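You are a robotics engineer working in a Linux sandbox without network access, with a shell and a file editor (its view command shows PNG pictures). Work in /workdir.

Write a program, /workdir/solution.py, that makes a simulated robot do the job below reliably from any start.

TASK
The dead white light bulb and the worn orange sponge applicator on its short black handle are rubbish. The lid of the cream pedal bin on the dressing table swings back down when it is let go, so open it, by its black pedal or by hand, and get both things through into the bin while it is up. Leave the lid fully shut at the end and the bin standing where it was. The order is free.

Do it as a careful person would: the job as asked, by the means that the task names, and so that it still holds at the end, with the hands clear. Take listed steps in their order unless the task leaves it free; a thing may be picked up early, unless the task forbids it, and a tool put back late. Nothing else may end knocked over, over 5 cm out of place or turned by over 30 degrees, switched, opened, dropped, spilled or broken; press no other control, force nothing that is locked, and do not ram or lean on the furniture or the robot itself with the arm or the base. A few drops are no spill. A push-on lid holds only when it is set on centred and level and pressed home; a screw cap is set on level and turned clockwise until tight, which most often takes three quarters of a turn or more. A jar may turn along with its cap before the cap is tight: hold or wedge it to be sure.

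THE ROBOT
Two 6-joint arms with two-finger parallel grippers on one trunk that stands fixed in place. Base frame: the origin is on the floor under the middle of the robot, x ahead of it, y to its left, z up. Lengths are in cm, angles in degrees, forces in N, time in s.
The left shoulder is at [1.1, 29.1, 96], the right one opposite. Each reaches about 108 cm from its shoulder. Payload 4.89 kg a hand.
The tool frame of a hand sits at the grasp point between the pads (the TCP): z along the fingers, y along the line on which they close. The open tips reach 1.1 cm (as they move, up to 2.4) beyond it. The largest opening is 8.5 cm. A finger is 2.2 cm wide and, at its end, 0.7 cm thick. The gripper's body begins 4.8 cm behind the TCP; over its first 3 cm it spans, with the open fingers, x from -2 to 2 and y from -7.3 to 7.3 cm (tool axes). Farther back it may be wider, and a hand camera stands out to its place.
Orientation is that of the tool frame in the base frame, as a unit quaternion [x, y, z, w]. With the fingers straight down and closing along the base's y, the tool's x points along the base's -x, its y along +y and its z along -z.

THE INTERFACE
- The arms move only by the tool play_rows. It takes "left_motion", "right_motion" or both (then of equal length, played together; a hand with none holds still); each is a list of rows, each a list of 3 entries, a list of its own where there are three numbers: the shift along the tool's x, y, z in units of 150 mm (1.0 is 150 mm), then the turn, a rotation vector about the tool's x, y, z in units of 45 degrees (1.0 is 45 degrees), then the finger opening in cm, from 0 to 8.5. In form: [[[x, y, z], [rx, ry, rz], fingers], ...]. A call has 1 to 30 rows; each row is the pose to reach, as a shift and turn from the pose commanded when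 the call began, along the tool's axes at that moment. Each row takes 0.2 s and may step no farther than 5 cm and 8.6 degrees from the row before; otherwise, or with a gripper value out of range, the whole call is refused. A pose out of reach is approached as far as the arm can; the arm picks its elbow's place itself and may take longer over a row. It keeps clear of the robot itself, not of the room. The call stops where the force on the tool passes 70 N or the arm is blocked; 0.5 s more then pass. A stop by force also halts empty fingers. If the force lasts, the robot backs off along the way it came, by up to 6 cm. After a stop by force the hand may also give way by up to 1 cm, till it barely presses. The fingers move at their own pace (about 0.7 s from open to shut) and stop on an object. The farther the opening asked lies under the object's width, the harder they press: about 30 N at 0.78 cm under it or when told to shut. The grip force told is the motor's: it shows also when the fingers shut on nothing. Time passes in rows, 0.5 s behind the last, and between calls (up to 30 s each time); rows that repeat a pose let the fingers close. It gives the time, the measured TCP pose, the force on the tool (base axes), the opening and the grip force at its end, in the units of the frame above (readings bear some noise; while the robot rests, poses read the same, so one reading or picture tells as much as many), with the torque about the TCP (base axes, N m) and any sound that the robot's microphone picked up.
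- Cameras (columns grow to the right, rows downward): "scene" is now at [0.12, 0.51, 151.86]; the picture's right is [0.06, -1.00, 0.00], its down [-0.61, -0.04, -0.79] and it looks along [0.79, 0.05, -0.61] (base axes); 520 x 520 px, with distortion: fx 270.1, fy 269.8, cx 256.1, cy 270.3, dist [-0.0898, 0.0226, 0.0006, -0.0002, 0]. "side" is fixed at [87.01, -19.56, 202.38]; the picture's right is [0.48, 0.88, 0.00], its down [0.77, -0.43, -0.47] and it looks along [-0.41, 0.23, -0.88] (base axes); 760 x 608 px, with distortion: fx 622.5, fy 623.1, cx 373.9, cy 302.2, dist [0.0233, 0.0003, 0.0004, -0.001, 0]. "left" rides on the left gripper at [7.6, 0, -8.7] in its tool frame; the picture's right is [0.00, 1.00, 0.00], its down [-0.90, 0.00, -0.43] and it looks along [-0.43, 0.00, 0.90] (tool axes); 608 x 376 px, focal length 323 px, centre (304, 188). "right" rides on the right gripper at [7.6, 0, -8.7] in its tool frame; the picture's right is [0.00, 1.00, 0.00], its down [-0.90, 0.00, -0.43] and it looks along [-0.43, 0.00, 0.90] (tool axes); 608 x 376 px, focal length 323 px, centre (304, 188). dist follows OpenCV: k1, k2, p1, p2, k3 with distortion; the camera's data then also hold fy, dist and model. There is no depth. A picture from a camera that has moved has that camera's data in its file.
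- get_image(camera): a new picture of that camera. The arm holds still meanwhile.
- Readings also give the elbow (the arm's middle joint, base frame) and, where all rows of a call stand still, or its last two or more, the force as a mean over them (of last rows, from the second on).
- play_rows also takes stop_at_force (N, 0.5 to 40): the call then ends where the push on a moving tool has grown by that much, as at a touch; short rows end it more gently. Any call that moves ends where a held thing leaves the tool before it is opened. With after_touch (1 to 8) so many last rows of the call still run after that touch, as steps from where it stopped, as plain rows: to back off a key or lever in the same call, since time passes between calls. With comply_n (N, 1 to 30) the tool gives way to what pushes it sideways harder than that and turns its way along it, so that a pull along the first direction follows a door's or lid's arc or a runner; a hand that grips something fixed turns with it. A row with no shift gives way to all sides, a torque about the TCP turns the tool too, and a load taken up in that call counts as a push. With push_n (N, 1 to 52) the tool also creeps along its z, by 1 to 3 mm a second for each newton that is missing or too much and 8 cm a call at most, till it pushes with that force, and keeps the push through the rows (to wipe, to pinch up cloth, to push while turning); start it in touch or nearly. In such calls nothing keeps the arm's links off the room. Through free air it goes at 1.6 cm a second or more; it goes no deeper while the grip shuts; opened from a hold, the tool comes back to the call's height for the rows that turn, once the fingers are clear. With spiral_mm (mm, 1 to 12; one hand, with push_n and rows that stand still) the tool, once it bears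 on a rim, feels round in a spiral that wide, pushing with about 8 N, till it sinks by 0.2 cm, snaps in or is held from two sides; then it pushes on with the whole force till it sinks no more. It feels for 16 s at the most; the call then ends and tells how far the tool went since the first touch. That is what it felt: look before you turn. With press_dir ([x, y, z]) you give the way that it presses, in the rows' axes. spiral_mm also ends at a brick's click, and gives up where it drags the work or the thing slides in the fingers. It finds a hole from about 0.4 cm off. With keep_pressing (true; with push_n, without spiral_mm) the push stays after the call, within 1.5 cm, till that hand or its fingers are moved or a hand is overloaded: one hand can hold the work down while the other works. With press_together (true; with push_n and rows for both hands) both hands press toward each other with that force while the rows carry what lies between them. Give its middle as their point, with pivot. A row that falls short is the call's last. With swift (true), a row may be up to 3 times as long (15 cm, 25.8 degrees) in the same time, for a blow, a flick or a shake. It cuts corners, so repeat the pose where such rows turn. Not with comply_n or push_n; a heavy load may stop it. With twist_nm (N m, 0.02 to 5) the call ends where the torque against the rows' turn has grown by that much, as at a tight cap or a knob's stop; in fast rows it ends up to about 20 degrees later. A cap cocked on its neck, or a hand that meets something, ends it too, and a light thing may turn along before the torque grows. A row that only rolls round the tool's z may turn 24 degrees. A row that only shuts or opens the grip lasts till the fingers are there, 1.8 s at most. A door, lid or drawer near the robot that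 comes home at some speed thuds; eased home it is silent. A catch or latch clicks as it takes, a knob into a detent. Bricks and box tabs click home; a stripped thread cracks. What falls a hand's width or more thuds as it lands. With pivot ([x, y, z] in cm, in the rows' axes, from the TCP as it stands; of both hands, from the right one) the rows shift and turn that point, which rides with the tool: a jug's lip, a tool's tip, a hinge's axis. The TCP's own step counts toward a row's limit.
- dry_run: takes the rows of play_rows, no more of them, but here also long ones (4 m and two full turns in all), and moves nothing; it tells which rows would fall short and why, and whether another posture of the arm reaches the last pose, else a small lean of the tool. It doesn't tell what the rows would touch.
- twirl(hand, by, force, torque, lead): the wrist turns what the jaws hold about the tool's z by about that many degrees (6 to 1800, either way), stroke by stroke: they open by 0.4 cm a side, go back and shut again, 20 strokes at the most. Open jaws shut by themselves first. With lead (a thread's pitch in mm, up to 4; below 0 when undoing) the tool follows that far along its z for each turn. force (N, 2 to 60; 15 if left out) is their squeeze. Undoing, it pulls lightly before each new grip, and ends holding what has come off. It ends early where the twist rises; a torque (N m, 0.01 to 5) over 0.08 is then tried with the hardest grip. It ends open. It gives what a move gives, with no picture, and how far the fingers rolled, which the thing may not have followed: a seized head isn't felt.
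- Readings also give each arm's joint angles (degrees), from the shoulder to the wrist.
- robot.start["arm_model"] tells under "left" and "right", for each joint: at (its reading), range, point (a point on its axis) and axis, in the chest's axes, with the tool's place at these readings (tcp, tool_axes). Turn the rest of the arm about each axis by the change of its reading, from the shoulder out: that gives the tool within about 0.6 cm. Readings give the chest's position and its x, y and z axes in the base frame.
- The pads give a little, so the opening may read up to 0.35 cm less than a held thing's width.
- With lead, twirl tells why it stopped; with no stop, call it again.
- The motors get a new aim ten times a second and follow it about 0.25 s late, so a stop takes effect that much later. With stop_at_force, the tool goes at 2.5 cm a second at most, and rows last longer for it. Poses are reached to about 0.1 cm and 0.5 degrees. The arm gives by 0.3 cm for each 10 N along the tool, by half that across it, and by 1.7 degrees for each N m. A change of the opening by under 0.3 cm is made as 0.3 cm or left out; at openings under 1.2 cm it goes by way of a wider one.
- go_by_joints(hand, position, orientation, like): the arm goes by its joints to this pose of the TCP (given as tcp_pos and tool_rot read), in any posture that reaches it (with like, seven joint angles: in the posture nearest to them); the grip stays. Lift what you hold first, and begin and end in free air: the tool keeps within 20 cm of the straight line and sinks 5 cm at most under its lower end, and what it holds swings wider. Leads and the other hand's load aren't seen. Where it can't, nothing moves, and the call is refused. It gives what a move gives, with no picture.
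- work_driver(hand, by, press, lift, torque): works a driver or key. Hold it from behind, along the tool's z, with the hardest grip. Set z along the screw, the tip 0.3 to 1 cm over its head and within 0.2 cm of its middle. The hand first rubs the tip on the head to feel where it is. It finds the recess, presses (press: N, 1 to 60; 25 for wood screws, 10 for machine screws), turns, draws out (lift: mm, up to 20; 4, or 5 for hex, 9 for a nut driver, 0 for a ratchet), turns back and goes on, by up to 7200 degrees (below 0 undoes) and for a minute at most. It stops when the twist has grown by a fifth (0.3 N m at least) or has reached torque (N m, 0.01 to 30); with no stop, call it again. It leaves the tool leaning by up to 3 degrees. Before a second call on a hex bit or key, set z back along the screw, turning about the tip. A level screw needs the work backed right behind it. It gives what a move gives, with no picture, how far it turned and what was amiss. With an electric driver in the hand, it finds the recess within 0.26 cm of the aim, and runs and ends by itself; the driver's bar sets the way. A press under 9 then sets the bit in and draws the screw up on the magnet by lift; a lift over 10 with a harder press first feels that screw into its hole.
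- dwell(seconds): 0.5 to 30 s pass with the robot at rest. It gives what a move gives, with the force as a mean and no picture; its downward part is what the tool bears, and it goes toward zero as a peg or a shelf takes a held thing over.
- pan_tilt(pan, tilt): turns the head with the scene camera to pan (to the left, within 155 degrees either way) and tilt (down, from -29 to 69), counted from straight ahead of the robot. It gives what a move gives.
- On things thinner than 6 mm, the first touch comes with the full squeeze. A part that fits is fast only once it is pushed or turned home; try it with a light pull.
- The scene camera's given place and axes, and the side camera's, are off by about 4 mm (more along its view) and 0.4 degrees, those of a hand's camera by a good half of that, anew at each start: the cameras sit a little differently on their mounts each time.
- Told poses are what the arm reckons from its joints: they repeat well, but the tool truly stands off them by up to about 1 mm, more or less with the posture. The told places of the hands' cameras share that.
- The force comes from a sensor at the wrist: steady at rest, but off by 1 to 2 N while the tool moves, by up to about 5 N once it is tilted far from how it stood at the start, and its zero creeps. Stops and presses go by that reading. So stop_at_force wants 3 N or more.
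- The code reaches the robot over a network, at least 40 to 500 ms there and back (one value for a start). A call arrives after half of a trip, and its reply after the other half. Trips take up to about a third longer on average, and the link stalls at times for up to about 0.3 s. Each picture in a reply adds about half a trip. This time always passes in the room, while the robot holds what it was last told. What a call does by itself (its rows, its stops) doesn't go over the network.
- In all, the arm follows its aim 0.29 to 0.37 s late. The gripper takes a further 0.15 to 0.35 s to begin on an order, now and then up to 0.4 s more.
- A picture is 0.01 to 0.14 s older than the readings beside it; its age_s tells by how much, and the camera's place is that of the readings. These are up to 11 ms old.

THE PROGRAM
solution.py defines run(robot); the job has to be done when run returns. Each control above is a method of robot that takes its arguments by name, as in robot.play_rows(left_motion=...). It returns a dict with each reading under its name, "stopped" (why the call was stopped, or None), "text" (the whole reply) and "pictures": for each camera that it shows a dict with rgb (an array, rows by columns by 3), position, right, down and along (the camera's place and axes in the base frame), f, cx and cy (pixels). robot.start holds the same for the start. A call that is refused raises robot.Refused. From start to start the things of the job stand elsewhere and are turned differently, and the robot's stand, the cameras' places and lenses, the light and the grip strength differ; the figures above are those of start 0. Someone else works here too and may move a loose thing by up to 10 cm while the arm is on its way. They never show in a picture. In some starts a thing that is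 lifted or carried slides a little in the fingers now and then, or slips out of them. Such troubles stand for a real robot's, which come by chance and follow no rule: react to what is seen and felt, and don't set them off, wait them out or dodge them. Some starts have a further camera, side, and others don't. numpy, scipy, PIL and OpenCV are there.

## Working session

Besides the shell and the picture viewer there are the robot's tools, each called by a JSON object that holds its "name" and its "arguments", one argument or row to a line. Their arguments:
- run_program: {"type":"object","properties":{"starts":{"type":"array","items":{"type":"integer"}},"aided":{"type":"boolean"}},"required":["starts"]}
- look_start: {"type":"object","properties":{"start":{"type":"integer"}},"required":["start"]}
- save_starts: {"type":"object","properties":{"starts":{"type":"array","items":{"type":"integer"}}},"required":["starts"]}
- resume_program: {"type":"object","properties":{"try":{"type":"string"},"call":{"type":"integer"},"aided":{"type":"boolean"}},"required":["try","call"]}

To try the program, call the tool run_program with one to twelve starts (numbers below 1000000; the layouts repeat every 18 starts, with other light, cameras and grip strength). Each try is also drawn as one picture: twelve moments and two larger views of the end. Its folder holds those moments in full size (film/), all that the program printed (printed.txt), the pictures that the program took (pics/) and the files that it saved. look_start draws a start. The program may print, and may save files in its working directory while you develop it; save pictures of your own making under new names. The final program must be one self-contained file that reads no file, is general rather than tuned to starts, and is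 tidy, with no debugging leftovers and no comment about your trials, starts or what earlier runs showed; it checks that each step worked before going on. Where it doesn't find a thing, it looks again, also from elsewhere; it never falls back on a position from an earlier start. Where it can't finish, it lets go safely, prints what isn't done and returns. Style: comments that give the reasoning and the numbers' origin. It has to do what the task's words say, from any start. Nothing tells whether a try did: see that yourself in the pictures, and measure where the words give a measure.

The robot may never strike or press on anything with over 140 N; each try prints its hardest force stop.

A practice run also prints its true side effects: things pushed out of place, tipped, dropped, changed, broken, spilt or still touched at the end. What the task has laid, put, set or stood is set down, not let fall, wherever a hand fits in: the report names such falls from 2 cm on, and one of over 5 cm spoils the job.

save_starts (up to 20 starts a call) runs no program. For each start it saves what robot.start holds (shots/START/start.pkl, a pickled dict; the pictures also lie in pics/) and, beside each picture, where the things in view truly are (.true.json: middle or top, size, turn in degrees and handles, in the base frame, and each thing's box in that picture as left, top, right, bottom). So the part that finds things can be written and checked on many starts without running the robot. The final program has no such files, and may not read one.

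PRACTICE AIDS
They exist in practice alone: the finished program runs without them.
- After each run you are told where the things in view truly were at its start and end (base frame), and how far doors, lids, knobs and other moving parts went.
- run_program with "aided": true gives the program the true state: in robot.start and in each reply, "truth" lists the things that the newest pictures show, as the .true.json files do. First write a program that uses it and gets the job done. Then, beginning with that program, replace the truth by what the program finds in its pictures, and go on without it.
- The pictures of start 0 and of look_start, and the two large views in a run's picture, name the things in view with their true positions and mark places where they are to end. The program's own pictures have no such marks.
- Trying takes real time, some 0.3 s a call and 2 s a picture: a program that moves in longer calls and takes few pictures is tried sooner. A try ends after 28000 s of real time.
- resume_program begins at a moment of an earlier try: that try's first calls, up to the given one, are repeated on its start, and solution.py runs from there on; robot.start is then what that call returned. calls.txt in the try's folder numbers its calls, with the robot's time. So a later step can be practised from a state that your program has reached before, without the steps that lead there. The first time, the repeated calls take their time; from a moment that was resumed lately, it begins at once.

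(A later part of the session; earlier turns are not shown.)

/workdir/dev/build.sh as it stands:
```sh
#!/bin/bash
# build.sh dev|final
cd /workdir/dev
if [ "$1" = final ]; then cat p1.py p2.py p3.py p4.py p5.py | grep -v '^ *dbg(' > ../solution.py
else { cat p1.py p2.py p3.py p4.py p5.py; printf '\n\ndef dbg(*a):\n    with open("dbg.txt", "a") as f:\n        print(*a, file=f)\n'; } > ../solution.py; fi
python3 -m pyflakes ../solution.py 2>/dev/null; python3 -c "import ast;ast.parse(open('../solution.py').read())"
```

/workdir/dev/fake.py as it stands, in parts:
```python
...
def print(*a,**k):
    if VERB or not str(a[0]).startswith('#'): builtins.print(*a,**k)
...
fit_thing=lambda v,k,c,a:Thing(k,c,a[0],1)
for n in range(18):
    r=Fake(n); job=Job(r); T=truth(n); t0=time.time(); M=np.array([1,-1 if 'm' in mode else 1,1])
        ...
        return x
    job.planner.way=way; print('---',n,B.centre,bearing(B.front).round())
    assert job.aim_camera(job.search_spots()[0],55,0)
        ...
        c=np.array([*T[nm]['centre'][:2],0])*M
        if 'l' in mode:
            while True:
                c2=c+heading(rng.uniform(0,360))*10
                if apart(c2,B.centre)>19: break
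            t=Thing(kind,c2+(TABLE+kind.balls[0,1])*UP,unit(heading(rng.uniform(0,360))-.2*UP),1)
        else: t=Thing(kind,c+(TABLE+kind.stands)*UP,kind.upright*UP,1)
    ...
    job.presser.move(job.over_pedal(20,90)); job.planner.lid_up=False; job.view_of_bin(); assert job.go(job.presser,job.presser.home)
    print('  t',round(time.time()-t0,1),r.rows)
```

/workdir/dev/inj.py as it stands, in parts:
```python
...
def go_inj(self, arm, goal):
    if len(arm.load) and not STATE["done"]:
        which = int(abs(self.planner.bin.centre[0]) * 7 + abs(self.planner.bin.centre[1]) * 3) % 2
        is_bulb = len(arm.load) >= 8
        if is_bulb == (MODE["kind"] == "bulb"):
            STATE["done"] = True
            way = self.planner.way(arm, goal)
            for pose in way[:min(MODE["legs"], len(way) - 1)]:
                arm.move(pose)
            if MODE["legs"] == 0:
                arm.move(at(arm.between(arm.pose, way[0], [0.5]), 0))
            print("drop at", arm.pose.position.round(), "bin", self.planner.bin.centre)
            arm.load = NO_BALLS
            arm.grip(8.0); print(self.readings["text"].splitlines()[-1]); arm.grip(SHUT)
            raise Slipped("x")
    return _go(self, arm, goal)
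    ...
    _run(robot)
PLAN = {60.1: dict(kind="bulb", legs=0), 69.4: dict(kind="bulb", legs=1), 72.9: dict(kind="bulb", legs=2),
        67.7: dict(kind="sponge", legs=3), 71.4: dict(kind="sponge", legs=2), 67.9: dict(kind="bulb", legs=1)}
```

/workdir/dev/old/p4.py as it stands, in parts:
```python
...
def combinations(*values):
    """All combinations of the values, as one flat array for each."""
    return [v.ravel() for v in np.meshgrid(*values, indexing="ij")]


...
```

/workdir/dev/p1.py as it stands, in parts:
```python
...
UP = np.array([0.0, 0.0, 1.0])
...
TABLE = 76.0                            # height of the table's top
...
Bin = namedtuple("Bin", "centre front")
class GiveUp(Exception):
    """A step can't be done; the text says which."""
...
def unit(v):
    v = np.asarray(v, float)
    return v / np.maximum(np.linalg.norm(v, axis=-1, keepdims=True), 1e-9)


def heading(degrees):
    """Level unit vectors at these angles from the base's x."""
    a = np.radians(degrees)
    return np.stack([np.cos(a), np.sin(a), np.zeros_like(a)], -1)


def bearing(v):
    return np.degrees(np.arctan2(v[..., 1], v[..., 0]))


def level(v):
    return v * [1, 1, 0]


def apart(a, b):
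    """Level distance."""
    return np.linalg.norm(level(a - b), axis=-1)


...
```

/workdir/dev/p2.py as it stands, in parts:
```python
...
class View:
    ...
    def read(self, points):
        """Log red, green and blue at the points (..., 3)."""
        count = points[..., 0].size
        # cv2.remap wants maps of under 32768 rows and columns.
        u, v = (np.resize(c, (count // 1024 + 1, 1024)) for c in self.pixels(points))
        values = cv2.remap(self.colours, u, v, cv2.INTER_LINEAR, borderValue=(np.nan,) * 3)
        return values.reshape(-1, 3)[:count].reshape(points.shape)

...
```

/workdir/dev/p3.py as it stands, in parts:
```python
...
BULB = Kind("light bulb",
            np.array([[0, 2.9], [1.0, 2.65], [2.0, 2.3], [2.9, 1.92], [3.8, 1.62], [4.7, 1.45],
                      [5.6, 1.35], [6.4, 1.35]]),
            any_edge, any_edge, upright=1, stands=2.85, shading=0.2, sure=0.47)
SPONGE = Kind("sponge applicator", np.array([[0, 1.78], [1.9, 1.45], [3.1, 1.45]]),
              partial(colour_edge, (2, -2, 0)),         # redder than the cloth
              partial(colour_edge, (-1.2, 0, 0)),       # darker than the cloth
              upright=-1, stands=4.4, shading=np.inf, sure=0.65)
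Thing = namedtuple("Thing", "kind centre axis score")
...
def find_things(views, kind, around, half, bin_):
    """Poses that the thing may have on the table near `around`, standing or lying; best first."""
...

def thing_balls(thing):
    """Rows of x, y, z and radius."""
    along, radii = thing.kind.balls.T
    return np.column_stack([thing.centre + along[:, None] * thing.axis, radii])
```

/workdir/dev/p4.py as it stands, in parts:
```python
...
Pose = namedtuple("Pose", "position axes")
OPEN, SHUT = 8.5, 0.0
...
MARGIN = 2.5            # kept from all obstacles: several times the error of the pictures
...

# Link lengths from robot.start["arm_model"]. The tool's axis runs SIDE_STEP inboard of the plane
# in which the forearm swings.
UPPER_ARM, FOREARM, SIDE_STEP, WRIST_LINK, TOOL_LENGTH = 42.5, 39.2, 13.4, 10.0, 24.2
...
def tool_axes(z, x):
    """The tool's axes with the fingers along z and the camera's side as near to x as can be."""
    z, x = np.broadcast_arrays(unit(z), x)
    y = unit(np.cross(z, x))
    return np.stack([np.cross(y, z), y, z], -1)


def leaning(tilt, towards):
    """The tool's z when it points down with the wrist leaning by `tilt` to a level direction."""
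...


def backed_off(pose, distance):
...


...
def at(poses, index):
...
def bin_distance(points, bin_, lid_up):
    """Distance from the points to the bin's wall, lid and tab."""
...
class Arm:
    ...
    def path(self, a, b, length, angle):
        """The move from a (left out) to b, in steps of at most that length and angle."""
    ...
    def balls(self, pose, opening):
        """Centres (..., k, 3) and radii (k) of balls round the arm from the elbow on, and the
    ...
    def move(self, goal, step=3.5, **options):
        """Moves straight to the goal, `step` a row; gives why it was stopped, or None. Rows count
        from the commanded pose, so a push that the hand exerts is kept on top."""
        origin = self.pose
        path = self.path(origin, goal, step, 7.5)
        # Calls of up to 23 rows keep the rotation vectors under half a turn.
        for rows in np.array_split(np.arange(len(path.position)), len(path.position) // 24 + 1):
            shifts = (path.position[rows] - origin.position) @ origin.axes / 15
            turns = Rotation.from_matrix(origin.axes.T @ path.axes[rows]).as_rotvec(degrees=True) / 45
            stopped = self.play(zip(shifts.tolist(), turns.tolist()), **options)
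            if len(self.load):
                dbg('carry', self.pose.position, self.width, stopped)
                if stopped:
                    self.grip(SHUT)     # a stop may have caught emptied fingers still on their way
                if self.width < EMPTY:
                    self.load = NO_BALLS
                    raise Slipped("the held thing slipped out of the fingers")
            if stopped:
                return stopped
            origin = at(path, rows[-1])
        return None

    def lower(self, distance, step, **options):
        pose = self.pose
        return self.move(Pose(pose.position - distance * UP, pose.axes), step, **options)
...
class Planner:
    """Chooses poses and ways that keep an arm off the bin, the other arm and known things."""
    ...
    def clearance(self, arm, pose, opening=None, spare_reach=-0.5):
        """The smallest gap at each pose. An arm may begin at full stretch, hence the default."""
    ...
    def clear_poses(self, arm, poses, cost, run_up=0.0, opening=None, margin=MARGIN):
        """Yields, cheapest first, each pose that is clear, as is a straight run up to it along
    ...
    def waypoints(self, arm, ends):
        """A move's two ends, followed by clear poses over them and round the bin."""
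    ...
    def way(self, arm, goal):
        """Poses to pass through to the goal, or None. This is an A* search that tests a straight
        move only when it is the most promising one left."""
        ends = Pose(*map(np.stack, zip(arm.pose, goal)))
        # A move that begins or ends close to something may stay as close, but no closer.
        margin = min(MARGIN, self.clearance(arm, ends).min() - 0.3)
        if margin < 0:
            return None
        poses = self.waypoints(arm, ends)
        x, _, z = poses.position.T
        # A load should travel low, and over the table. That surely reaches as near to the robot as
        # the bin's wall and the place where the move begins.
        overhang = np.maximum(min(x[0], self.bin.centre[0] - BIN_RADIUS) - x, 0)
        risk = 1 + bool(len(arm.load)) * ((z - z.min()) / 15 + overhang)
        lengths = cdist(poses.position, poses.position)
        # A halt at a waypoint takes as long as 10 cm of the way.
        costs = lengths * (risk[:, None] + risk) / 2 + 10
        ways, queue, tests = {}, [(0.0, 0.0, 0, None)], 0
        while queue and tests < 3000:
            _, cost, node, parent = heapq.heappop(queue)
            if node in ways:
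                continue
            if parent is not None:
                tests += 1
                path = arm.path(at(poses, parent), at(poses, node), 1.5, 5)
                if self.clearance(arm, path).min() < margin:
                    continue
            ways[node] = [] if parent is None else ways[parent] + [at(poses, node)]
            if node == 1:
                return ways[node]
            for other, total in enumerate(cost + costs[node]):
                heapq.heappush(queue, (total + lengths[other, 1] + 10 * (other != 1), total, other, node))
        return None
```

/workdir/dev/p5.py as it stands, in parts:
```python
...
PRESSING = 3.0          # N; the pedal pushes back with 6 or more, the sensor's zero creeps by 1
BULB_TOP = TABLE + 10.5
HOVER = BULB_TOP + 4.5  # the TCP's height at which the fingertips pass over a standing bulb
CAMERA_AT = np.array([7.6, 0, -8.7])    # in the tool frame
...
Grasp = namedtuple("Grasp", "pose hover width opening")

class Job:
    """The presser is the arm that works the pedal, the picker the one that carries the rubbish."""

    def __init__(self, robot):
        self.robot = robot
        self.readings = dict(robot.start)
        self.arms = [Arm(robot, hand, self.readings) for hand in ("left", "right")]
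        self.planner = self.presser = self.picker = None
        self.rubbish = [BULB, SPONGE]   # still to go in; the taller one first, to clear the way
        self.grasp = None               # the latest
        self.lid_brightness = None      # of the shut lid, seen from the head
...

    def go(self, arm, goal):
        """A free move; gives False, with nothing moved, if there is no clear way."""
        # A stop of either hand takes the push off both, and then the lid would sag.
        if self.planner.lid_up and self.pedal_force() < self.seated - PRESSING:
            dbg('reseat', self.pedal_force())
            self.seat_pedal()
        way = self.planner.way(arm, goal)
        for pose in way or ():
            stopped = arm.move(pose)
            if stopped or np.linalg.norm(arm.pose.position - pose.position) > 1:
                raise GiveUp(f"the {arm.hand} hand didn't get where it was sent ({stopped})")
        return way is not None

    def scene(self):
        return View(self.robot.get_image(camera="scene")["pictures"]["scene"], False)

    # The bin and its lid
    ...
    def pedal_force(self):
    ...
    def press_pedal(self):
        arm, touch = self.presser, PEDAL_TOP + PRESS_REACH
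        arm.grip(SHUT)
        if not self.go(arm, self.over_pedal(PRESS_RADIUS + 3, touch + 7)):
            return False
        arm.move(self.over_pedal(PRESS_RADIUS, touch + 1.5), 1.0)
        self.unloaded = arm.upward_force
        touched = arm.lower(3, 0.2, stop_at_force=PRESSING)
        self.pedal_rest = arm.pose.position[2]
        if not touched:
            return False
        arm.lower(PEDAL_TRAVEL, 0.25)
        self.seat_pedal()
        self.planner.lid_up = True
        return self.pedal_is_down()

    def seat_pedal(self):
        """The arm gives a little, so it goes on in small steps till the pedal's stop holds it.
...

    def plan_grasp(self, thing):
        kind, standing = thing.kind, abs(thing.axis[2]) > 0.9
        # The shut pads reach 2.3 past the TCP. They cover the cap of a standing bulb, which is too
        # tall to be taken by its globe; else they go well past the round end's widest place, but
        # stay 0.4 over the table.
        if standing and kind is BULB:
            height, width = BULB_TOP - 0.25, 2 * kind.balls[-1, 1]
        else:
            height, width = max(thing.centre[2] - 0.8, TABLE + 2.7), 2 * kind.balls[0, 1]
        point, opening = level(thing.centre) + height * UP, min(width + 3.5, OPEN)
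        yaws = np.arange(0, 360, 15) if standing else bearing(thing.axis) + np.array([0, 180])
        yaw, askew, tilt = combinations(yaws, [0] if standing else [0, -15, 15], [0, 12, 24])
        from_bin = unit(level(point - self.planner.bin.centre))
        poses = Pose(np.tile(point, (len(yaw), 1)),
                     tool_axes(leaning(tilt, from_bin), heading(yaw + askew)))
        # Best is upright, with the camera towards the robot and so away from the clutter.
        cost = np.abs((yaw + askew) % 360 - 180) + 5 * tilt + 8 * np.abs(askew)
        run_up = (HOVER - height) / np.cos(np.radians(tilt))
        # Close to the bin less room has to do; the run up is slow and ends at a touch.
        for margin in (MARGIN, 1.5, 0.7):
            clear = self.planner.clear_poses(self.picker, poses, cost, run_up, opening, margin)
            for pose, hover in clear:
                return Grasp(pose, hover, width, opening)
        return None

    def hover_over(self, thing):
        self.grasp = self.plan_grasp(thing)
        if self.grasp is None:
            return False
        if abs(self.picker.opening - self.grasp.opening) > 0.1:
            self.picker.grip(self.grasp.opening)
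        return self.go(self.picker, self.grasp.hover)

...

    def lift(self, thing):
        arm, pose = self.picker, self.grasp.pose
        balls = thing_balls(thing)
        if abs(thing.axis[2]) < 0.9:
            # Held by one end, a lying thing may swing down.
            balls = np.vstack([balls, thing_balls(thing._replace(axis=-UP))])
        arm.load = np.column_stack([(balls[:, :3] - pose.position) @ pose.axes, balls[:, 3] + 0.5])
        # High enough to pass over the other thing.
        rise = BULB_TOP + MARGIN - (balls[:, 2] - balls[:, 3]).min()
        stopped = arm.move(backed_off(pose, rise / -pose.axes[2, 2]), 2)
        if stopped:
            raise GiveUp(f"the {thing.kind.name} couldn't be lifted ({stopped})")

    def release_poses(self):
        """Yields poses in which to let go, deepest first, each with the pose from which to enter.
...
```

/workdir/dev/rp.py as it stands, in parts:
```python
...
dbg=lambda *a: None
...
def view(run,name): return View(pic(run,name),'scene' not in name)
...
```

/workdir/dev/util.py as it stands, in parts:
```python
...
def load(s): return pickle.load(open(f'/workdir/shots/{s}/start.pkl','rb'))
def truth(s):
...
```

View /workdir/runs/011_start13/film.png

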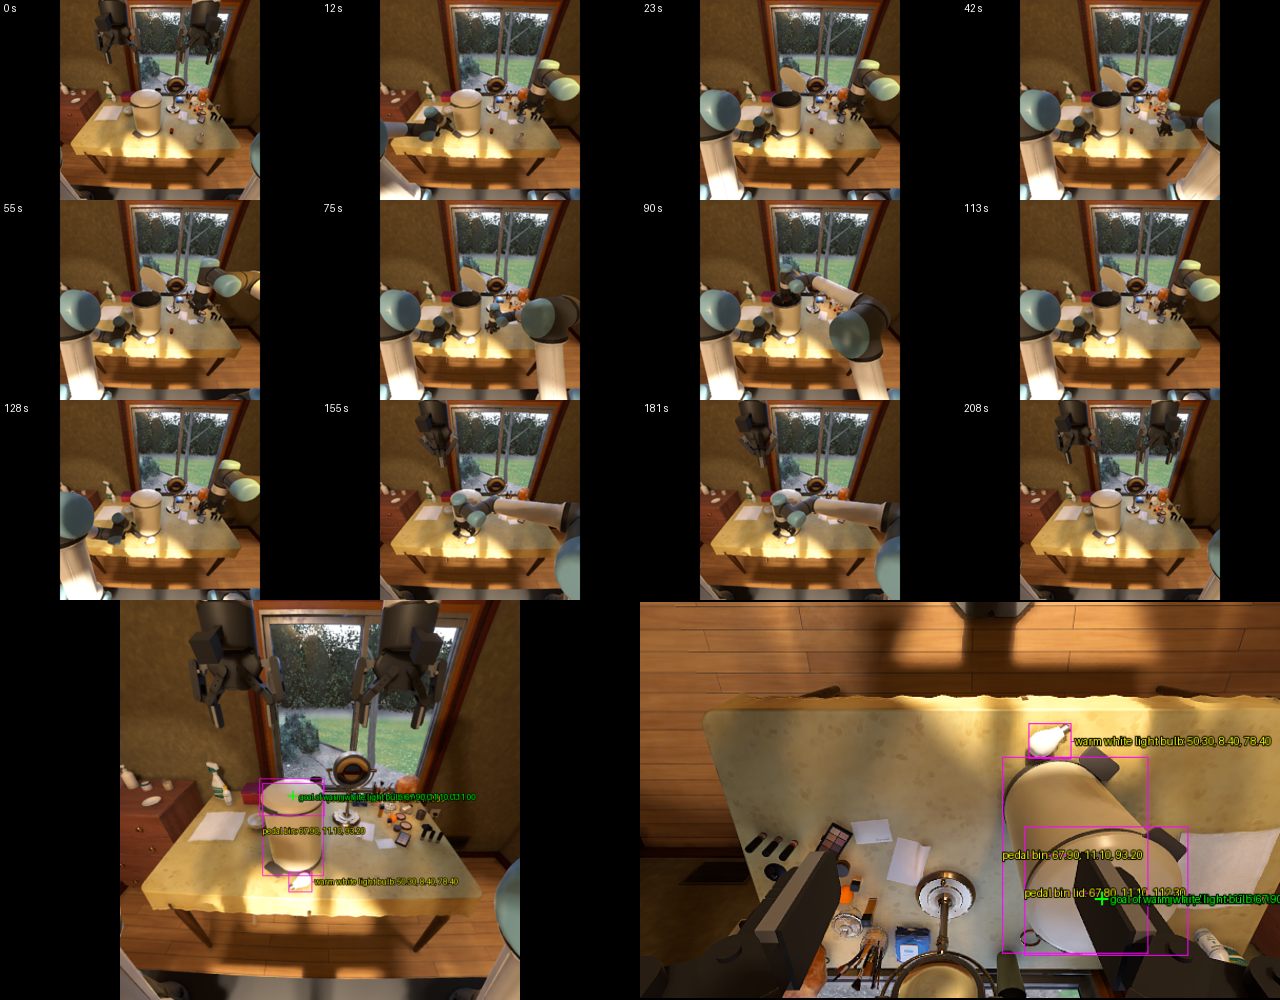

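```bash
cd /workdir/dev; python3 - <<'E'
s=open('p5.py').read()
a=s.index('    def plan_grasp'); b=s.index('    def hover_over')
s=s[:a]+'''    def plan_grasp(self, thing):
        """The best clear grasp, or None."""
        # Close to the bin, less margin and less play between the fingers have to do; the run up is
        # slow and ends at a touch.
        for margin, play in ((MARGIN, 3.5), (1.5, 3.5), (0.7, 2.0), (0.2, 1.6)):
            for point, width in holds(thing):
                opening = min(width + play, OPEN)
                poses, cost = grasp_poses(thing, point, opening, self.planner.bin)
                run_up = (HOVER - point[2]) / -poses.axes[:, 2, 2]
                clear = self.planner.clear_poses(self.picker, poses, cost, run_up, opening, margin)
                for pose, hover in clear:
                    return Grasp(pose, hover, width, opening)
        return None

'''+s[b:]
s=s.replace('''

class Job:''','''

def holds(thing):
    """Places for the TCP, each with the thing's width there; the better one first."""
    round_end, stem_end = thing_balls(thing)[[0, -1]]
    if thing.kind is BULB and is_standing(thing):
        # Too tall to be taken by its globe; from here the pads cover its cap.
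        return [(level(stem_end[:3]) + (BULB_TOP - 0.25) * UP, 2 * stem_end[3])]
    # The pads go well past the widest place, but stay 0.4 over the table.
    return [(level(end[:3]) + max(end[2] - 0.8, TABLE + PAD_REACH + 0.4) * UP, 2 * end[3])
            for end in ([round_end] if is_standing(thing) else [round_end, stem_end])]


def grasp_poses(thing, point, opening, bin_):
    """Ways to set the hand at the point, upright or leaning away from the bin, and their costs."""
    if is_standing(thing):
        yaws, askews = np.arange(0, 360, 15), [0]
    else:
        # Fingers that shut askew turn a lying thing square to them.
        yaws, askews = bearing(thing.axis) + np.array([0, 180]), np.arange(-45, 46, 15)
    yaw, askew, tilt = combinations(yaws, askews, [0, 12, 24, 36])
    axes = tool_axes(leaning(tilt, unit(level(point - bin_.centre))), heading(yaw + askew))
    # Best is upright, with the camera towards the robot and so away from the clutter.
    cost = np.abs((yaw + askew) % 360 - 180) + 5 * tilt + 8 * np.abs(askew)
    # The lowest corner of a fingertip, 2.2 wide and 0.7 thick, has to stay over the table.
    dip = np.abs(axes[:, 2]) @ [1.1, opening / 2 + 0.7, PAD_REACH]
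    lifted = point + np.maximum(TABLE + 0.2 + dip - point[2], 0)[:, None] * UP
    fit = lifted[:, 2] < point[2] + 0.5
    return Pose(lifted[fit], axes[fit]), cost[fit]


class Job:''')
s=s.replace("        if abs(thing.axis[2]) < 0.9:\n","        if not is_standing(thing):\n")
s=s.replace("BULB_TOP = TABLE + 10.5\n","PAD_REACH = 2.3         # how far the nearly shut pads reach past the TCP\nBULB_TOP = TABLE + 10.5\n")
a=s.index('    def go(self'); b=s.index('    def scene(self')
s=s[:a]+'''    def go(self, arm, goal):
        """A free move; gives False if there is no clear way or the arm can't get there."""
        # A stop of either hand takes the push off both, and then the lid would sag.
        if self.planner.lid_up and self.pedal_force() < self.seated - PRESSING:
            dbg('reseat', self.pedal_force())
            self.seat_pedal()
        way = self.planner.way(arm, goal)
        for pose in way or ():
            stopped = arm.move(pose)
            if stopped == FELL_SHORT:
                return False
            if stopped:
                raise GiveUp(f"the {arm.hand} hand met something on its way ({stopped})")
        return way is not None

'''+s[b:]
open('p5.py','w').write(s)
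s=open('p3.py').read()
s=s.replace('''def thing_balls(thing):''','''def is_standing(thing):
    return abs(thing.axis[2]) > 0.9


def thing_balls(thing):''')
open('p3.py','w').write(s)
s=open('p4.py').read()
s=s.replace('''            origin = at(path, rows[-1])
''','''            origin = at(path, rows[-1])
            if np.linalg.norm(self.pose.position - origin.position) > 1:
                dbg('short', origin.position, self.pose.position, self.readings['text'])
                return FELL_SHORT
''')
s=s.replace('''
# Link lengths''','''FELL_SHORT = "the arm fell short"

# Link lengths''',1)
open('p4.py','w').write(s)
E
cat > cov.py <<'E'
exec(open('rp.py').read())
from util import load,truth
rng=np.random.default_rng(0)
class R: pass
for kind in (BULB,SPONGE):
  for stand in (0,1):
    out=[]
    for rad in (15.7,17,18.5,20,22,25):
        ok=[]
        while len(ok)<40:
            n=rng.integers(18); r=R(); r.start=load(n); T=truth(n); job=Job(r)
            B=Bin(np.array([*T['pedal bin']['centre'][:2],0]),heading(T['pedal bin']['yaw']-90.))
            job.planner=Planner(job.arms,B); job.presser,job.picker=job.arms
            c=B.centre+heading(rng.uniform(170,290))*rad
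            t=Thing(kind,c+(TABLE+kind.stands)*UP,kind.upright*UP,1) if stand else Thing(kind,c+(TABLE+kind.balls[0,1])*UP,unit(heading(rng.uniform(0,360))+(-.24 if kind is BULB else -.1)*UP),1)
            b=thing_balls(t)
            if (apart(b[:,:3],B.centre)-b[:,3]).min()<12.6: continue
            ok.append(job.plan_grasp(t) is not None)
        out.append((rad,np.mean(ok).round(2).item()))
    print(kind.name,stand,out)
E
OMP_NUM_THREADS=1 python3 cov.py
```

```text
light bulb 0 [(15.7, 0.75), (17, 1.0), (18.5, 1.0), (20, 1.0), (22, 1.0), (25, 1.0)]
light bulb 1 [(15.7, 1.0), (17, 1.0), (18.5, 1.0), (20, 1.0), (22, 1.0), (25, 1.0)]
sponge applicator 0 [(15.7, 0.6), (17, 1.0), (18.5, 1.0), (20, 1.0), (22, 1.0), (25, 1.0)]
sponge applicator 1 [(15.7, 1.0), (17, 1.0), (18.5, 1.0), (20, 1.0), (22, 1.0), (25, 1.0)]
```

```bash
cd /workdir/dev; python3 - <<'E'
s=open('p5.py').read()
a=s.index('    def lift(self'); b=s.index('        stopped = arm.move(backed_off(pose, rise')
s=s[:a]+'''    def lift(self, thing):
        arm, pose = self.picker, self.grasp.pose
        centres, (along, radii) = thing_balls(thing)[:, :3], thing.kind.balls.T
        held = np.linalg.norm(centres - pose.position, axis=1).argmin()
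        along, closing = (along - along[held])[:, None], pose.axes[:, 1]
        # The pads turn the thing square to themselves, and its free end may swing down; the model
        # covers both, with 0.5 more for what the pictures are off by.
        square = unit(thing.axis - closing * (closing @ thing.axis))
        centres = centres[held] + np.vstack([along * square, -np.abs(along) * UP])
        radii = np.tile(radii, 2) + 0.5
        arm.load = np.column_stack([(centres - pose.position) @ pose.axes, radii])
        # High enough to pass over the other thing.
        rise = BULB_TOP + MARGIN - (centres[:, 2] - radii).min()
'''+s[b:]
s=s.replace("(0.2, 1.6)","(0.4, 1.6)")
open('p5.py','w').write(s)
s=open('p4.py').read()
a=s.index('        # A move that begins or ends close'); b=s.index('        poses = self.waypoints(arm, ends)')
s=s[:a]+'''        at_ends = np.maximum(self.clearance(arm, ends), -1)
        if at_ends[1] < 0:
            return None

        def is_clear(path):
            # An end may lie close to something; from there the gap has to grow by 1 in 10.
            asked = (at_ends - 0.3 + cdist(path.position, ends.position) / 10).min(1)
            return (self.clearance(arm, path) >= np.minimum(asked, MARGIN)).all()

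'''+s[b:]
s=s.replace('''                path = arm.path(at(poses, parent), at(poses, node), 1.5, 5)
                if self.clearance(arm, path).min() < margin:
''','''                if not is_clear(arm.path(at(poses, parent), at(poses, node), 1.5, 5)):
''')
open('p4.py','w').write(s)
s=open('fake.py').read()
s=s.replace("for n in range(18):","for n in range(54 if 'a' in mode else 18):")
s=s.replace("        if 'l' in mode:\n            while True:\n                c2=c+heading(rng.uniform(0,360))*10\n                if apart(c2,B.centre)>19: break","        if 'l' in mode:\n            while True:\n                c2=c+heading(rng.uniform(0,360))*10\n                if 'n' in mode: c2=B.centre+heading(rng.uniform(200,290))*rng.uniform(17,21); break\n                if apart(c2,B.centre)>19: break")
s=s.replace("print('  t',round(time.time()-t0,1),r.rows)","pass").replace("print('---',n,B.centre,bearing(B.front).round())","print('-',n)")
open('fake.py','w').write(s)
E
export OMP_NUM_THREADS=1; (python3 fake.py a > /tmp/a.txt 2>&1 & python3 fake.py lna > /tmp/b.txt 2>&1; wait); cat /tmp/a.txt | tr '\n' ' '; echo; cat /tmp/b.txt | tr '\n' ' '
```

```text
- 0   way right [ 60. -28. 100.] [ 50.   7. 122.] [[52.0, -15.0, 125.0], [45.0, -9.0, 125.0], [50.0, 7.0, 125.0], [50.0, 7.0, 125.0]] 2.8 - 1 - 2 - 3 - 4 - 5 - 6 - 7 - 8 - 9   way right [ 67. -30.  93.] [ 56.  11. 118.] [[49.0, -12.0, 125.0], [48.0, -3.0, 135.0], [50.0, 8.0, 135.0], [50.0, 12.0, 125.0]] 3.4 - 10 - 11 - 12 - 13 - 14 - 15 - 16 - 17 - 18   way right [ 60. -28. 100.] [ 50.   7. 122.] [[52.0, -15.0, 125.0], [45.0, -9.0, 125.0], [50.0, 7.0, 125.0], [50.0, 7.0, 125.0]] 2.8 - 19 - 20 - 21 - 22 - 23 - 24 - 25 - 26 - 27   way right [ 67. -30.  93.] [ 56.  11. 118.] [[49.0, -12.0, 125.0], [48.0, -3.0, 135.0], [50.0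, 8.0, 135.0], [50.0, 12.0, 125.0]] 3.3 - 28 - 29 - 30 - 31 - 32 - 33 - 34 - 35 - 36   way right [ 60. -28. 100.] [ 50.   7. 122.] [[52.0, -15.0, 125.0], [45.0, -9.0, 125.0], [50.0, 7.0, 125.0], [50.0, 7.0, 125.0]] 3.0 - 37 - 38 - 39 - 40 - 41 - 42 - 43 - 44 - 45   way right [ 67. -30.  93.] [ 56.  11. 118.] [[49.0, -12.0, 125.0], [48.0, -3.0, 135.0], [50.0, 8.0, 135.0], [50.0, 12.0, 125.0]] 3.2 - 46 - 47 - 48 - 49 - 50 - 51 - 52 - 53 
- 0   way right [ 70. -19.  98.] [ 55.   7. 118.] [[52.0, -15.0, 98.0], [41.0, -2.0, 118.0], [52.0, 6.0, 118.0]] 4.5 - 1 - 2 - 3 - 4 - 5 - 6 - 7 - 8 - 9   way right [ 67. -15.  95.] [ 51.   9. 119.] [[57.0, -15.0, 95.0], [49.0, -12.0, 118.0], [39.0, 0.0, 118.0], [45.0, 2.0, 119.0], [50.0, 8.0, 119.0]] 4.0 - 10 - 11 - 12 - 13 - 14 - 15 - 16   way right [62. -6. 95.] [ 55.  22. 117.] [[50.0, -3.0, 95.0], [44.0, 2.0, 117.0], [45.0, 12.0, 117.0], [51.0, 14.0, 118.0]] 2.1 - 17 - 18   way right [ 64. -20.  97.] [ 55.   7. 118.] [[52.0, -15.0, 97.0], [41.0, -2.0, 118.0], [47.0, -0.0, 118.0]] 4.5 - 19   way right [ 69. -15.  98.] [ 57.  10. 118.] [[54.0, -10.0, 125.0], [52.0, -1.0, 135.0], [49.0, 5.0, 135.0], [54.0, 11.0, 135.0]] 3.2 - 20   way right [65. -8. 97.] [ 49.  13. 120.] [[45.0, -7.0, 97.0], [41.0, 8.0, 120.0], [46.0, 10.0, 125.0]] 3.0 - 21 - 22 - 23 - 24 - 25 - 26 - 27   way right [ 67. -12.  95.] [ 54.   9. 119.] [[57.0, -15.0, 95.0], [49.0, -12.0, 118.0], [43.0, -7.0, 118.0], [50.0, 12.0, 125.0]] 2.9 - 28   way right [69. -7. 97.] [ 61.  21. 121.] [[59.0, -1.0, 97.0], [53.0, 4.0, 118.0], [53.0, 20.0, 121.0]] 2.0 - 29 - 30 - 31 - 32   NO GRASP [47.83375386  3.8872322  78.9       ] [-0.84292776  0.50101023 -0.19611614] - 33   NO GRASP [48.72897207 -1.79694303 78.9       ] [ 0.95445891 -0.2248258  -0.19611614] - 34 - 35 - 36   way right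 [ 61. -15.  98.] [ 51.   7. 121.] [[52.0, -15.0, 98.0], [45.0, -9.0, 118.0], [46.0, 6.0, 125.0]] 3.9   way right [ 70. -16.  95.] [ 53.   7. 119.] [[59.0, -18.0, 125.0], [52.0, -15.0, 135.0], [47.0, -0.0, 135.0], [52.0, 6.0, 135.0]] 4.0 - 37 - 38 - 39 - 40 - 41 - 42 - 43 - 44 - 45   way right [ 58. -12.  95.] [ 55.  16. 119.] [[49.0, -12.0, 95.0], [43.0, -7.0, 118.0], [45.0, 2.0, 119.0], [50.0, 4.0, 119.0]] 2.2 - 46 - 47 - 48 - 49 - 50 - 51   NO GRASP [48.46976939 -1.21632434 77.78      ] [ 0.24388434  0.94976781 -0.19611614] - 52 - 53 
```

```bash
cd /workdir/dev; python3 - <<'E'
s=open('p5.py').read()
s=s.replace('''        if not touched:
            return False
''','''        dbg('touch', self.pedal_rest - touch)
        # A touch at another height isn't the pedal's.
        if not touched or abs(self.pedal_rest - touch) > 0.8:
            return False
''')
open('p5.py','w').write(s)
s=open('inj.py').read()
s=s.replace("is_bulb = len(arm.load) >= 8","is_bulb = len(arm.load) > 8")
s=s[:s.index("PLAN = {")]+'''PLAN = {67.7: dict(kind="sponge", legs=3), 67.9: dict(kind="bulb", legs=1), 62.7: dict(kind="bulb", legs=1),
        63.7: dict(kind="sponge", legs=1), 64.4: dict(kind="bulb", legs=1), 69.1: dict(kind="sponge", legs=1)}
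'''
open('inj.py','w').write(s)
E
./build.sh dev; cat inj.py >> ../solution.py
```

```text
(no output)
```

{"name": "run_program", "arguments": {
  "starts": [8,13,5,14,15,12],
  "aided": true
}}

```text
start 8: the program ran to its end; ended at 367 s after 199 calls; force stops 0; side effects: none; picture: runs/012_start8/film.png
truly, at the start (base frame, cm): pedal bin lid middle [67.6, 12.4, 112.3], turned to -0.0 degrees (shut 0.0, open 94.0); sponge applicator middle [60.6, -11.6, 79.1], turned -23.0 degrees; pedal bin middle [67.7, 12.3, 93.2], turned -142.0 degrees; warm white light bulb middle [59.8, -27.2, 81.2], turned 150.0 degrees
truly, at the end (base frame, cm): pedal bin lid middle [67.6, 12.4, 112.3], turned to -0.0 degrees (shut 0.0, open 94.0); sponge applicator middle [66.3, 16.7, 80.0], turned -11.0 degrees; pedal bin middle [67.7, 12.3, 93.2], turned -142.0 degrees; warm white light bulb middle [72.7, 8.5, 80.8], turned -21.0 degrees
truly, parts that move: pedal bin lid turns from 0 (shut) to 94 (open) degrees: -0 at the start, -0 to 68.2 on the way, -0 at the end; pedal turns from 0 (shut) to 6 (open) degrees: -0 at the start, -0 to 6.5 on the way, -0 at the end; palette lid turns from 0 (shut) to 135 (open) degrees: -0 at the start, -0 to -0 on the way, -0 at the end; mirror light knob turns from 0 (shut) to 120 (open) degrees: 0 at the start, 0 to 0 on the way, 0 at the end
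The light bulb is in the bin.
drop at [ 56.   8. 118.] bin [67.5  12.25  0.  ]
heard: thud
The sponge applicator slipped out of the fingers.
The lid is shut and the bin stands where it was.
Not done: the sponge applicator isn't known to be in the bin.

start 13: the program ran to its end; ended at 196 s after 104 calls; force stops 0; side effects: none; picture: runs/012_start13/film.png
truly, at the start (base frame, cm): pedal bin lid middle [67.8, 11.1, 112.3], turned to -0.0 degrees (shut 0.0, open 94.0); sponge applicator middle [61.3, -11.3, 79.1], turned -53.0 degrees; pedal bin middle [67.9, 11.1, 93.2], turned -126.0 degrees; warm white light bulb middle [52.3, -35.5, 81.2], turned -144.0 degrees
truly, at the end (base frame, cm): pedal bin lid middle [67.8, 11.1, 112.3], turned to -0.0 degrees (shut 0.0, open 94.0); sponge applicator middle [60.4, 12.9, 80.0], turned -65.0 degrees; pedal bin middle [67.9, 11.1, 93.2], turned -126.0 degrees; warm white light bulb middle [68.1, 16.1, 80.8], turned 64.0 degrees
truly, parts that move: pedal bin lid turns from 0 (shut) to 94 (open) degrees: -0 at the start, -0 to 68.2 on the way, -0 at the end; pedal turns from 0 (shut) to 6 (open) degrees: -0 at the start, -0 to 6.5 on the way, -0 at the end; palette lid turns from 0 (shut) to 135 (open) degrees: -0 at the start, -0 to -0 on the way, -0 at the end; mirror light knob turns from 0 (shut) to 120 (open) degrees: 0 at the start, 0 to 0 on the way, 0 at the end; mirror head turns from 0 (shut) to 180 (open) degrees: -0 at the start, -0 to -0 on the way, -0 at the end; silver hair clip arm turns from 0 (shut) to 24 (open) degrees: -0 at the start, -0 to -0 on the way, -0 at the end
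The sponge applicator is in the bin.
drop at [ 55.  -1. 123.] bin [68.5 11.   0. ]
heard: thud
The light bulb slipped out of the fingers.
The light bulb is in the bin.
The lid is shut and the bin stands where it was.

start 5: the program ran to its end; ended at 228 s after 113 calls; force stops 0; side effects: none; picture: runs/012_start5/film.png
truly, at the start (base frame, cm): pedal bin lid middle [62.6, 18.5, 112.3], turned to -0.0 degrees (shut 0.0, open 94.0); sponge applicator middle [52.6, -22.2, 79.1], turned -7.0 degrees; pedal bin middle [62.7, 18.5, 93.2], turned -100.0 degrees; warm white light bulb middle [64.9, -24.0, 81.2], turned -78.0 degrees
truly, at the end (base frame, cm): pedal bin lid middle [62.6, 18.5, 112.3], turned to -0.0 degrees (shut 0.0, open 94.0); sponge applicator middle [61.9, 23.7, 80.0], turned 26.0 degrees; pedal bin middle [62.7, 18.5, 93.2], turned -100.0 degrees; warm white light bulb middle [62.3, 11.5, 80.8], turned -54.0 degrees
truly, parts that move: pedal bin lid turns from 0 (shut) to 94 (open) degrees: -0 at the start, -0 to 68.2 on the way, -0 at the end; pedal turns from 0 (shut) to 6 (open) degrees: -0 at the start, -0 to 6.5 on the way, -0 at the end; palette lid turns from 0 (shut) to 135 (open) degrees: -0 at the start, -0 to -0 on the way, -0 at the end; mirror light knob turns from 0 (shut) to 120 (open) degrees: 0 at the start, 0 to 0 on the way, 0 at the end; mirror head turns from 0 (shut) to 180 (open) degrees: -0 at the start, -0 to -0 on the way, -0 at the end; silver hair clip arm turns from 0 (shut) to 24 (open) degrees: -0 at the start, -0 to -0 on the way, -0 at the end; gold hair clip arm turns from 0 (shut) to 24 (open) degrees: -0 at the start, -0 to -0 on the way, -0 at the end
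drop at [ 60.   1. 124.] bin [63.  18.5  0. ]
heard: thud
The light bulb slipped out of the fingers.
The light bulb is in the bin.
The sponge applicator is in the bin.
The lid is shut and the bin stands where it was.

start 14: the program ran to its end; ended at 215 s after 112 calls; force stops 0; side effects: none; picture: runs/012_start14/film.png
truly, at the start (base frame, cm): pedal bin lid middle [63.6, 12.1, 112.3], turned to -0.0 degrees (shut 0.0, open 94.0); sponge applicator middle [59.6, -39.3, 79.1], turned 157.0 degrees; pedal bin middle [63.7, 12.1, 93.2], turned -99.0 degrees; warm white light bulb middle [47.4, -13.4, 81.2], turned 23.0 degrees
truly, at the end (base frame, cm): pedal bin lid middle [63.6, 12.1, 112.3], turned to -0.0 degrees (shut 0.0, open 94.0); sponge applicator middle [58.3, -3.8, 77.6], turned -111.0 degrees; pedal bin middle [63.7, 12.1, 93.2], turned -99.0 degrees; warm white light bulb middle [61.5, 17.7, 80.8], turned 16.0 degrees
truly, parts that move: pedal bin lid turns from 0 (shut) to 94 (open) degrees: -0 at the start, -0 to 68.2 on the way, -0 at the end; pedal turns from 0 (shut) to 6 (open) degrees: -0 at the start, -0 to 6.5 on the way, -0 at the end; mirror light knob turns from 0 (shut) to 120 (open) degrees: 0 at the start, 0 to 0 on the way, 0 at the end; mirror head turns from 0 (shut) to 180 (open) degrees: -0 at the start, -0 to -0 on the way, -0 at the end; palette lid turns from 0 (shut) to 135 (open) degrees: -0 at the start, -0 to -0 on the way, -0 at the end
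The light bulb is in the bin.
drop at [ 55.  -4. 118.] bin [63.5 12.   0. ]
heard: thud
The sponge applicator slipped out of the fingers.
The lid is shut and the bin stands where it was.
Not done: the sponge applicator isn't known to be in the bin.

start 15: the program ran to its end; ended at 320 s after 150 calls; force stops 0; side effects: none; picture: runs/012_start15/film.png
truly, at the start (base frame, cm): pedal bin lid middle [64.3, 5.7, 112.3], turned to -0.0 degrees (shut 0.0, open 94.0); sponge applicator middle [62.1, -51.3, 79.1], turned 21.0 degrees; pedal bin middle [64.4, 5.7, 93.2], turned -102.0 degrees; warm white light bulb middle [47.9, -17.1, 81.2], turned -127.0 degrees
truly, at the end (base frame, cm): pedal bin lid middle [64.3, 5.7, 112.3], turned to -0.0 degrees (shut 0.0, open 94.0); sponge applicator middle [73.3, 4.1, 80.0], turned 165.0 degrees; pedal bin middle [64.4, 5.7, 93.2], turned -102.0 degrees; warm white light bulb middle [64.9, 4.1, 80.8], turned -140.0 degrees
truly, parts that move: pedal bin lid turns from 0 (shut) to 94 (open) degrees: -0 at the start, -0 to 68.2 on the way, -0 at the end; pedal turns from 0 (shut) to 6 (open) degrees: -0 at the start, -0 to 6.5 on the way, -0 at the end; palette lid turns from 0 (shut) to 135 (open) degrees: -0 at the start, -0 to -0 on the way, -0 at the end; mirror head turns from 0 (shut) to 180 (open) degrees: -0 at the start, -0 to -0 on the way, -0 at the end; silver hair clip arm turns from 0 (shut) to 24 (open) degrees: -0 at the start, -0 to -0 on the way, -0 at the end; gold hair clip arm turns from 0 (shut) to 24 (open) degrees: -0 at the start, -0 to -0 on the way, -0 at the end; black hair clip arm turns from 0 (shut) to 24 (open) degrees: -0 at the start, -0 to -0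 on the way, -0 at the end; mirror light knob turns from 0 (shut) to 120 (open) degrees: 0 at the start, 0 to 0 on the way, 0 at the end
The sponge applicator is in the bin.
drop at [ 51.  -6. 125.] bin [64.75  5.75  0.  ]
heard: thud
The light bulb slipped out of the fingers.
The light bulb is in the bin.
The lid is shut and the bin stands where it was.

start 12: the program ran to its end; ended at 239 s after 111 calls; force stops 0; side effects: none; picture: runs/012_start12/film.png
truly, at the start (base frame, cm): pedal bin lid middle [69.1, -1.6, 112.3], turned to -0.0 degrees (shut 0.0, open 94.0); sponge applicator middle [47.6, -38.6, 79.1], turned -78.0 degrees; pedal bin middle [69.1, -1.7, 93.2], turned -155.0 degrees; warm white light bulb middle [56.4, -42.6, 81.2], turned -70.0 degrees
truly, at the end (base frame, cm): pedal bin lid middle [69.1, -1.6, 112.3], turned to -0.0 degrees (shut 0.0, open 94.0); sponge applicator middle [70.6, 1.0, 80.0], turned -59.0 degrees; pedal bin middle [69.1, -1.7, 93.2], turned -155.0 degrees; warm white light bulb middle [72.3, 6.8, 83.8], turned -119.0 degrees
truly, parts that move: pedal bin lid turns from 0 (shut) to 94 (open) degrees: -0 at the start, -0 to 68.2 on the way, -0 at the end; pedal turns from 0 (shut) to 6 (open) degrees: -0 at the start, -0 to 6.5 on the way, -0 at the end; silver hair clip arm turns from 0 (shut) to 24 (open) degrees: -0 at the start, -0 to -0 on the way, -0 at the end; gold hair clip arm turns from 0 (shut) to 24 (open) degrees: -0 at the start, -0 to -0 on the way, -0 at the end; black hair clip arm turns from 0 (shut) to 24 (open) degrees: -0 at the start, -0 to -0 on the way, -0 at the end; mirror light knob turns from 0 (shut) to 120 (open) degrees: 0 at the start,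 0 to 0 on the way, 0 at the end; palette lid turns from 0 (shut) to 135 (open) degrees: -0 at the start, -0 to -0 on the way, -0 at the end; mirror head turns from 0 (shut) to 180 (open) degrees: -0 at the start, -0 to -0 on the way, -0 at the end
drop at [ 51.  -2. 118.] bin [69.5  -2.25  0.  ]
heard: thud
The sponge applicator slipped out of the fingers.
The light bulb is in the bin.
The sponge applicator is in the bin.
The lid is shut and the bin stands where it was.
```

```bash
cd /workdir/runs; grep -h -A2 '^short' 012_start8/dbg.txt | cut -c1-420 | head -4; grep -c '^short' 012_*/dbg.txt; grep -h '^touch' 012_*/dbg.txt | cut -c1-11 | tr '\n' ' '; for s in 14 15; do echo == $s; grep -E '^(cand|hover|grip|touch)' 012_start$s/dbg.txt | sed -E 's/\), \(.*//' | cut -c1-120 | tail -n +7 | head -22; done
```

```text
short [ 28.16020925  19.45774333 115.55450553] [ 30.26  15.85 115.31] time: 141.7
left_tcp_pos: [57.42, 26.25, 79.89]
left_tool_rot: [0.445, 0.874, -0.09, 0.17]
--
012_start12/dbg.txt:0
012_start13/dbg.txt:0
012_start14/dbg.txt:0
012_start15/dbg.txt:0
012_start5/dbg.txt:0
012_start8/dbg.txt:9
touch 0.019 touch -0.01 touch -0.04 touch 0.040 touch 0.030 touch 0.010 touch 0.0 == 14
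cand sponge applicator (30, 40) [([59.1, -39.0, 80.4], -1, 0.89
cand sponge applicator 14 [([59.2, -39.1, 80.4], -1, 0.89
hover [ 59.3 -39.1  80.4] 0.85
grip 3.54 44.2
cand sponge applicator (30, 40) [([59.3, -4.1, 77.8], 0, 0.86
cand sponge applicator 14 [([59.1, -4.1, 77.8], 0, 0.88
cand sponge applicator (30, 40) [([59.3, -4.1, 77.8], 0, 0.91
cand sponge applicator 14 [([59.1, -4.2, 77.8], 0, 0.88
cand sponge applicator (30, 40) [([59.3, -4.1, 77.8], 0, 0.88
cand sponge applicator 14 [([59.1, -4.2, 77.8], 0, 0.88
cand sponge applicator (30, 40) [([59.4, -4.0, 77.8], 0, 0.85
cand sponge applicator 14 [([59.1, -4.2, 77.8], 0, 0.87
cand sponge applicator (30, 40) [([59.2, -4.1, 77.8], 0, 0.89
cand sponge applicator 14 [([59.1, -4.1, 77.8], 0, 0.88
== 15
cand sponge applicator 14 [([61.9, -51.2, 80.4], -1, 0.91
cand light bulb 14 [([75.7, -49.8, 78.9], 0, 0.34
hover [ 61.9 -51.2  80.4] 0.87
grip 3.46 41.6
cand light bulb (30, 40) [([49.1, -10.8, 78.8], 1, 0.66
cand light bulb 14 [([49.1, -10.7, 78.9], 1, 0.83
hover [ 49.1 -10.7  78.9] 0.81
grip 2.67 41.8
cand light bulb (30, 40) [([47.9, -0.6, 78.9], 0, 0.56
cand light bulb 14 [([47.8, -0.8, 78.9], 0, 0.6
cand light bulb (30, 40) [([77.3, -50.0, 78.9], 0, 0.35
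cand light bulb 14 [([79.4, -52.4, 78.9], 0, 0.38
cand light bulb 14 [([74.5, -37.7, 78.9], 0, 0.31
cand light bulb (30, 40) [([44.6, 0.5, 78.9], 0, 0.68
cand light bulb 14 [([44.5, 0.4, 78.9], 0, 0.71
hover [44.3  0.2 78.9] 0.65
grip 6.04 41.8
touch 0.030000000000001137
```

```bash
cd /workdir/runs; grep -h -A22 '^short' 012_start8/dbg.txt | sed -n '9,20p' | cut -c1-330; grep -h '^short' 012_start8/dbg.txt | cut -c1-90; cd ../dev; cat > t3.py <<'E'
exec(open('rp.py').read())
from util import load,truth
import os
run='012_start14'
names=sorted(os.path.basename(f)[:-4] for f in glob.glob(f'/workdir/runs/{run}/pics/*right.png'))
B=Bin(np.array([63.5,12,0]),heading(171.))
t=find_things([view(run,n) for n in names[-2:]],SPONGE,np.array([59,-4,78.]),14,B)[0]; print(t[1:],apart(thing_balls(t)[:,:3],B.centre))
class R: pass
r=R(); r.start=load(14); job=Job(r); job.planner=Planner(job.arms,B); job.presser,job.picker=job.arms
g=job.plan_grasp(t); print(g)
for point,w in holds(t):
    P,c=grasp_poses(t,point,w+1.6,B); cl=job.planner.clearance(job.picker,P,w+1.6); i=cl.argmax(); print(len(c),cl.max(),c[i],P.axes[i].round(2))
    ce,ra,_=job.picker.balls(at(P,i),w+1.6); print((bin_distance(ce,B,False)-ra).round(1)[:17])
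E
OMP_NUM_THREADS=1 python3 t3.py
```

```text
left_elbow: [22.79, 43.2, 134.98]
right_tcp_pos: [30.26, 15.85, 115.31]
right_tool_rot: [0.154, 0.987, -0.011, 0.041]
right_ft_force: [0.1, 0.2, 0.2]
right_torque: [-0.01, 0.03, 0.01]
right_grip_width: 8.47
right_grasp_force: 0.0
right_joint angles: [56.7, 16.7, 0.0, 69.5, 87.1, 94.7, 74.5]
right_elbow: [12.09, -31.41, 136.7]
right hand out of reach, approached as far as the arm can: row 16 (row 16: the arm would meet the other arm; short by 0.8 cm and 1.0 degrees)
right joints allow a turn about the tool's z of: [10.0, -100.0]
chest position: [-0.02, 0.02, 95.99]
short [ 28.16020925  19.45774333 115.55450553] [ 30.26  15.85 115.31] time: 141.7
short [ 34.79966092  16.77523072 118.2947195 ] [ 32.08  16.21 116.54] time: 142.8
short [ 22.06281058  21.9212523  111.61244793] [ 31.85  16.34 116.35] time: 143.8
short [ 26.43415972  28.65695547 111.61244793] [ 27.45  15.74 113.71] time: 148.3
short [ 34.2887188   24.73200717 115.55450553] [ 27.49  15.82 113.73] time: 149.4
short [ 28.23524296  22.16245912 111.61244793] [ 27.49  15.82 113.74] time: 150.4
short [ 34.16020925  25.04225667 115.55450553] [ 27.49  15.82 113.73] time: 151.5
short [ 28.06281058  22.5787477  111.61244793] [ 27.49  15.82 113.73] time: 152.6
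short [ 36.63358662  20.67057696 115.55450553] [ 27.49  15.82 113.73] time: 153.7
(array([59.2017867 , -4.05089335, 77.78      ]), array([-0.96043732,  0.25734841, -0.10645161]), np.float64(0.8588819082138361)) [16.61643207 16.72319882 16.89944879]
Grasp(pose=Pose(position=array([56.22443099, -3.25311329, 79.01338385]), axes=array([[-0.86345796, -0.4964154 ,  0.08951037],
       [-0.47486851,  0.85981669,  0.18765704],
       [-0.17011835,  0.11952831, -0.9781476 ]])), hover=Pose(position=array([55.09885699, -5.61286106, 91.31338385]), axes=array([[-0.86345796, -0.4964154 ,  0.08951037],
       [-0.47486851,  0.85981669,  0.18765704],
       [-0.17011835,  0.11952831, -0.9781476 ]])), width=np.float64(2.9), opening=np.float64(4.9))
28 -0.4156122907004045 540.0 [[ 0.51 -0.86  0.05]
 [-0.85 -0.49  0.2 ]
 [-0.15 -0.15 -0.98]]
[ 0.7  0.4  4.8  5.2  6.7 -0.4  7.   0.1  1.7  1.6  9.2  7.7  2.   2.8
  3.7  4.3  4.9]
28 0.7060555931362957 450.0 [[-0.86 -0.5   0.09]
 [-0.47  0.86  0.19]
 [-0.17  0.12 -0.98]]
[ 4.5  4.9  1.6  1.4  0.7  6.4  1.2  6.7  2.   1.5 10.2  8.5  2.3  3.1
  4.   4.6  5.2]
```

```bash
cd /workdir/dev; python3 - <<'E'
from util import *
m=load(0)['arm_model']['left']
for p,a in zip(m['point'],m['axis']): print(p,a)
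E
cat >> t3.py <<'E'
p=pic(run,names[-1]); ax=np.array([p[k] for k in('right','down','along')]); M=np.array([[0,1,0],[-.9026,0,-.4305],[-.4305,0,.9026]]); A=ax.T@M
job.readings['right_tool_rot']=Rotation.from_matrix(A).as_quat(); job.readings['right_tcp_pos']=np.array(p['position'])-A@CAMERA_AT; job.readings['right_grip_width']=4.9
print(job.picker.pose.position, job.planner.clearance(job.picker,Pose(*map(np.stack,zip(job.picker.pose,g.hover)))), job.planner.way(job.picker,g.hover))
E
OMP_NUM_THREADS=1 python3 t3.py | tail -4; sed -n '/^9[0-9] /,$p' ../runs/012_start14/calls.txt | head -16 | tr '\n' ';'
```

```text
[6.0, 42.0, 0.0] [0.0, 0.0, -1.0]
[1.1, 29.1, 0.0] [0.3554, 0.9347, 0.0]
[1.1, 29.1, 0.0] [0.0, 0.0, 0.0]
[8.83, 40.17, 42.37] [0.3554, 0.9347, 0.0]
[30.25, 32.03, 74.18] [-0.3554, -0.9347, 0.0]
[25.74, 20.16, 74.18] [0.9347, -0.3554, 0.0006]
[35.09, 16.6, 64.18] [-0.0006, 0.0001, 1.0]
  4.   4.6  5.2]
[52.06285678 -7.11334986 97.49845231] [5.05658615 3.23547233] [Pose(position=array([55.09885699, -5.61286106, 91.31338385]), axes=array([[-0.86345796, -0.4964154 ,  0.08951037],
       [-0.47486851,  0.85981669,  0.18765704],
       [-0.17011835,  0.11952831, -0.9781476 ]]))]
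90 180.6 s play_rows;91 180.8 s get_image;92 183.6 s play_rows;93 183.8 s get_image;94 186.1 s play_rows;95 186.3 s get_image;96 190.2 s play_rows;97 190.4 s get_image;98 191.9 s play_rows;99 192.1 s get_image;100 194.9 s play_rows;101 195.1 s get_image;102 197.4 s play_rows;103 197.6 s get_image;104 201.5 s play_rows;105 201.7 s get_image;
```

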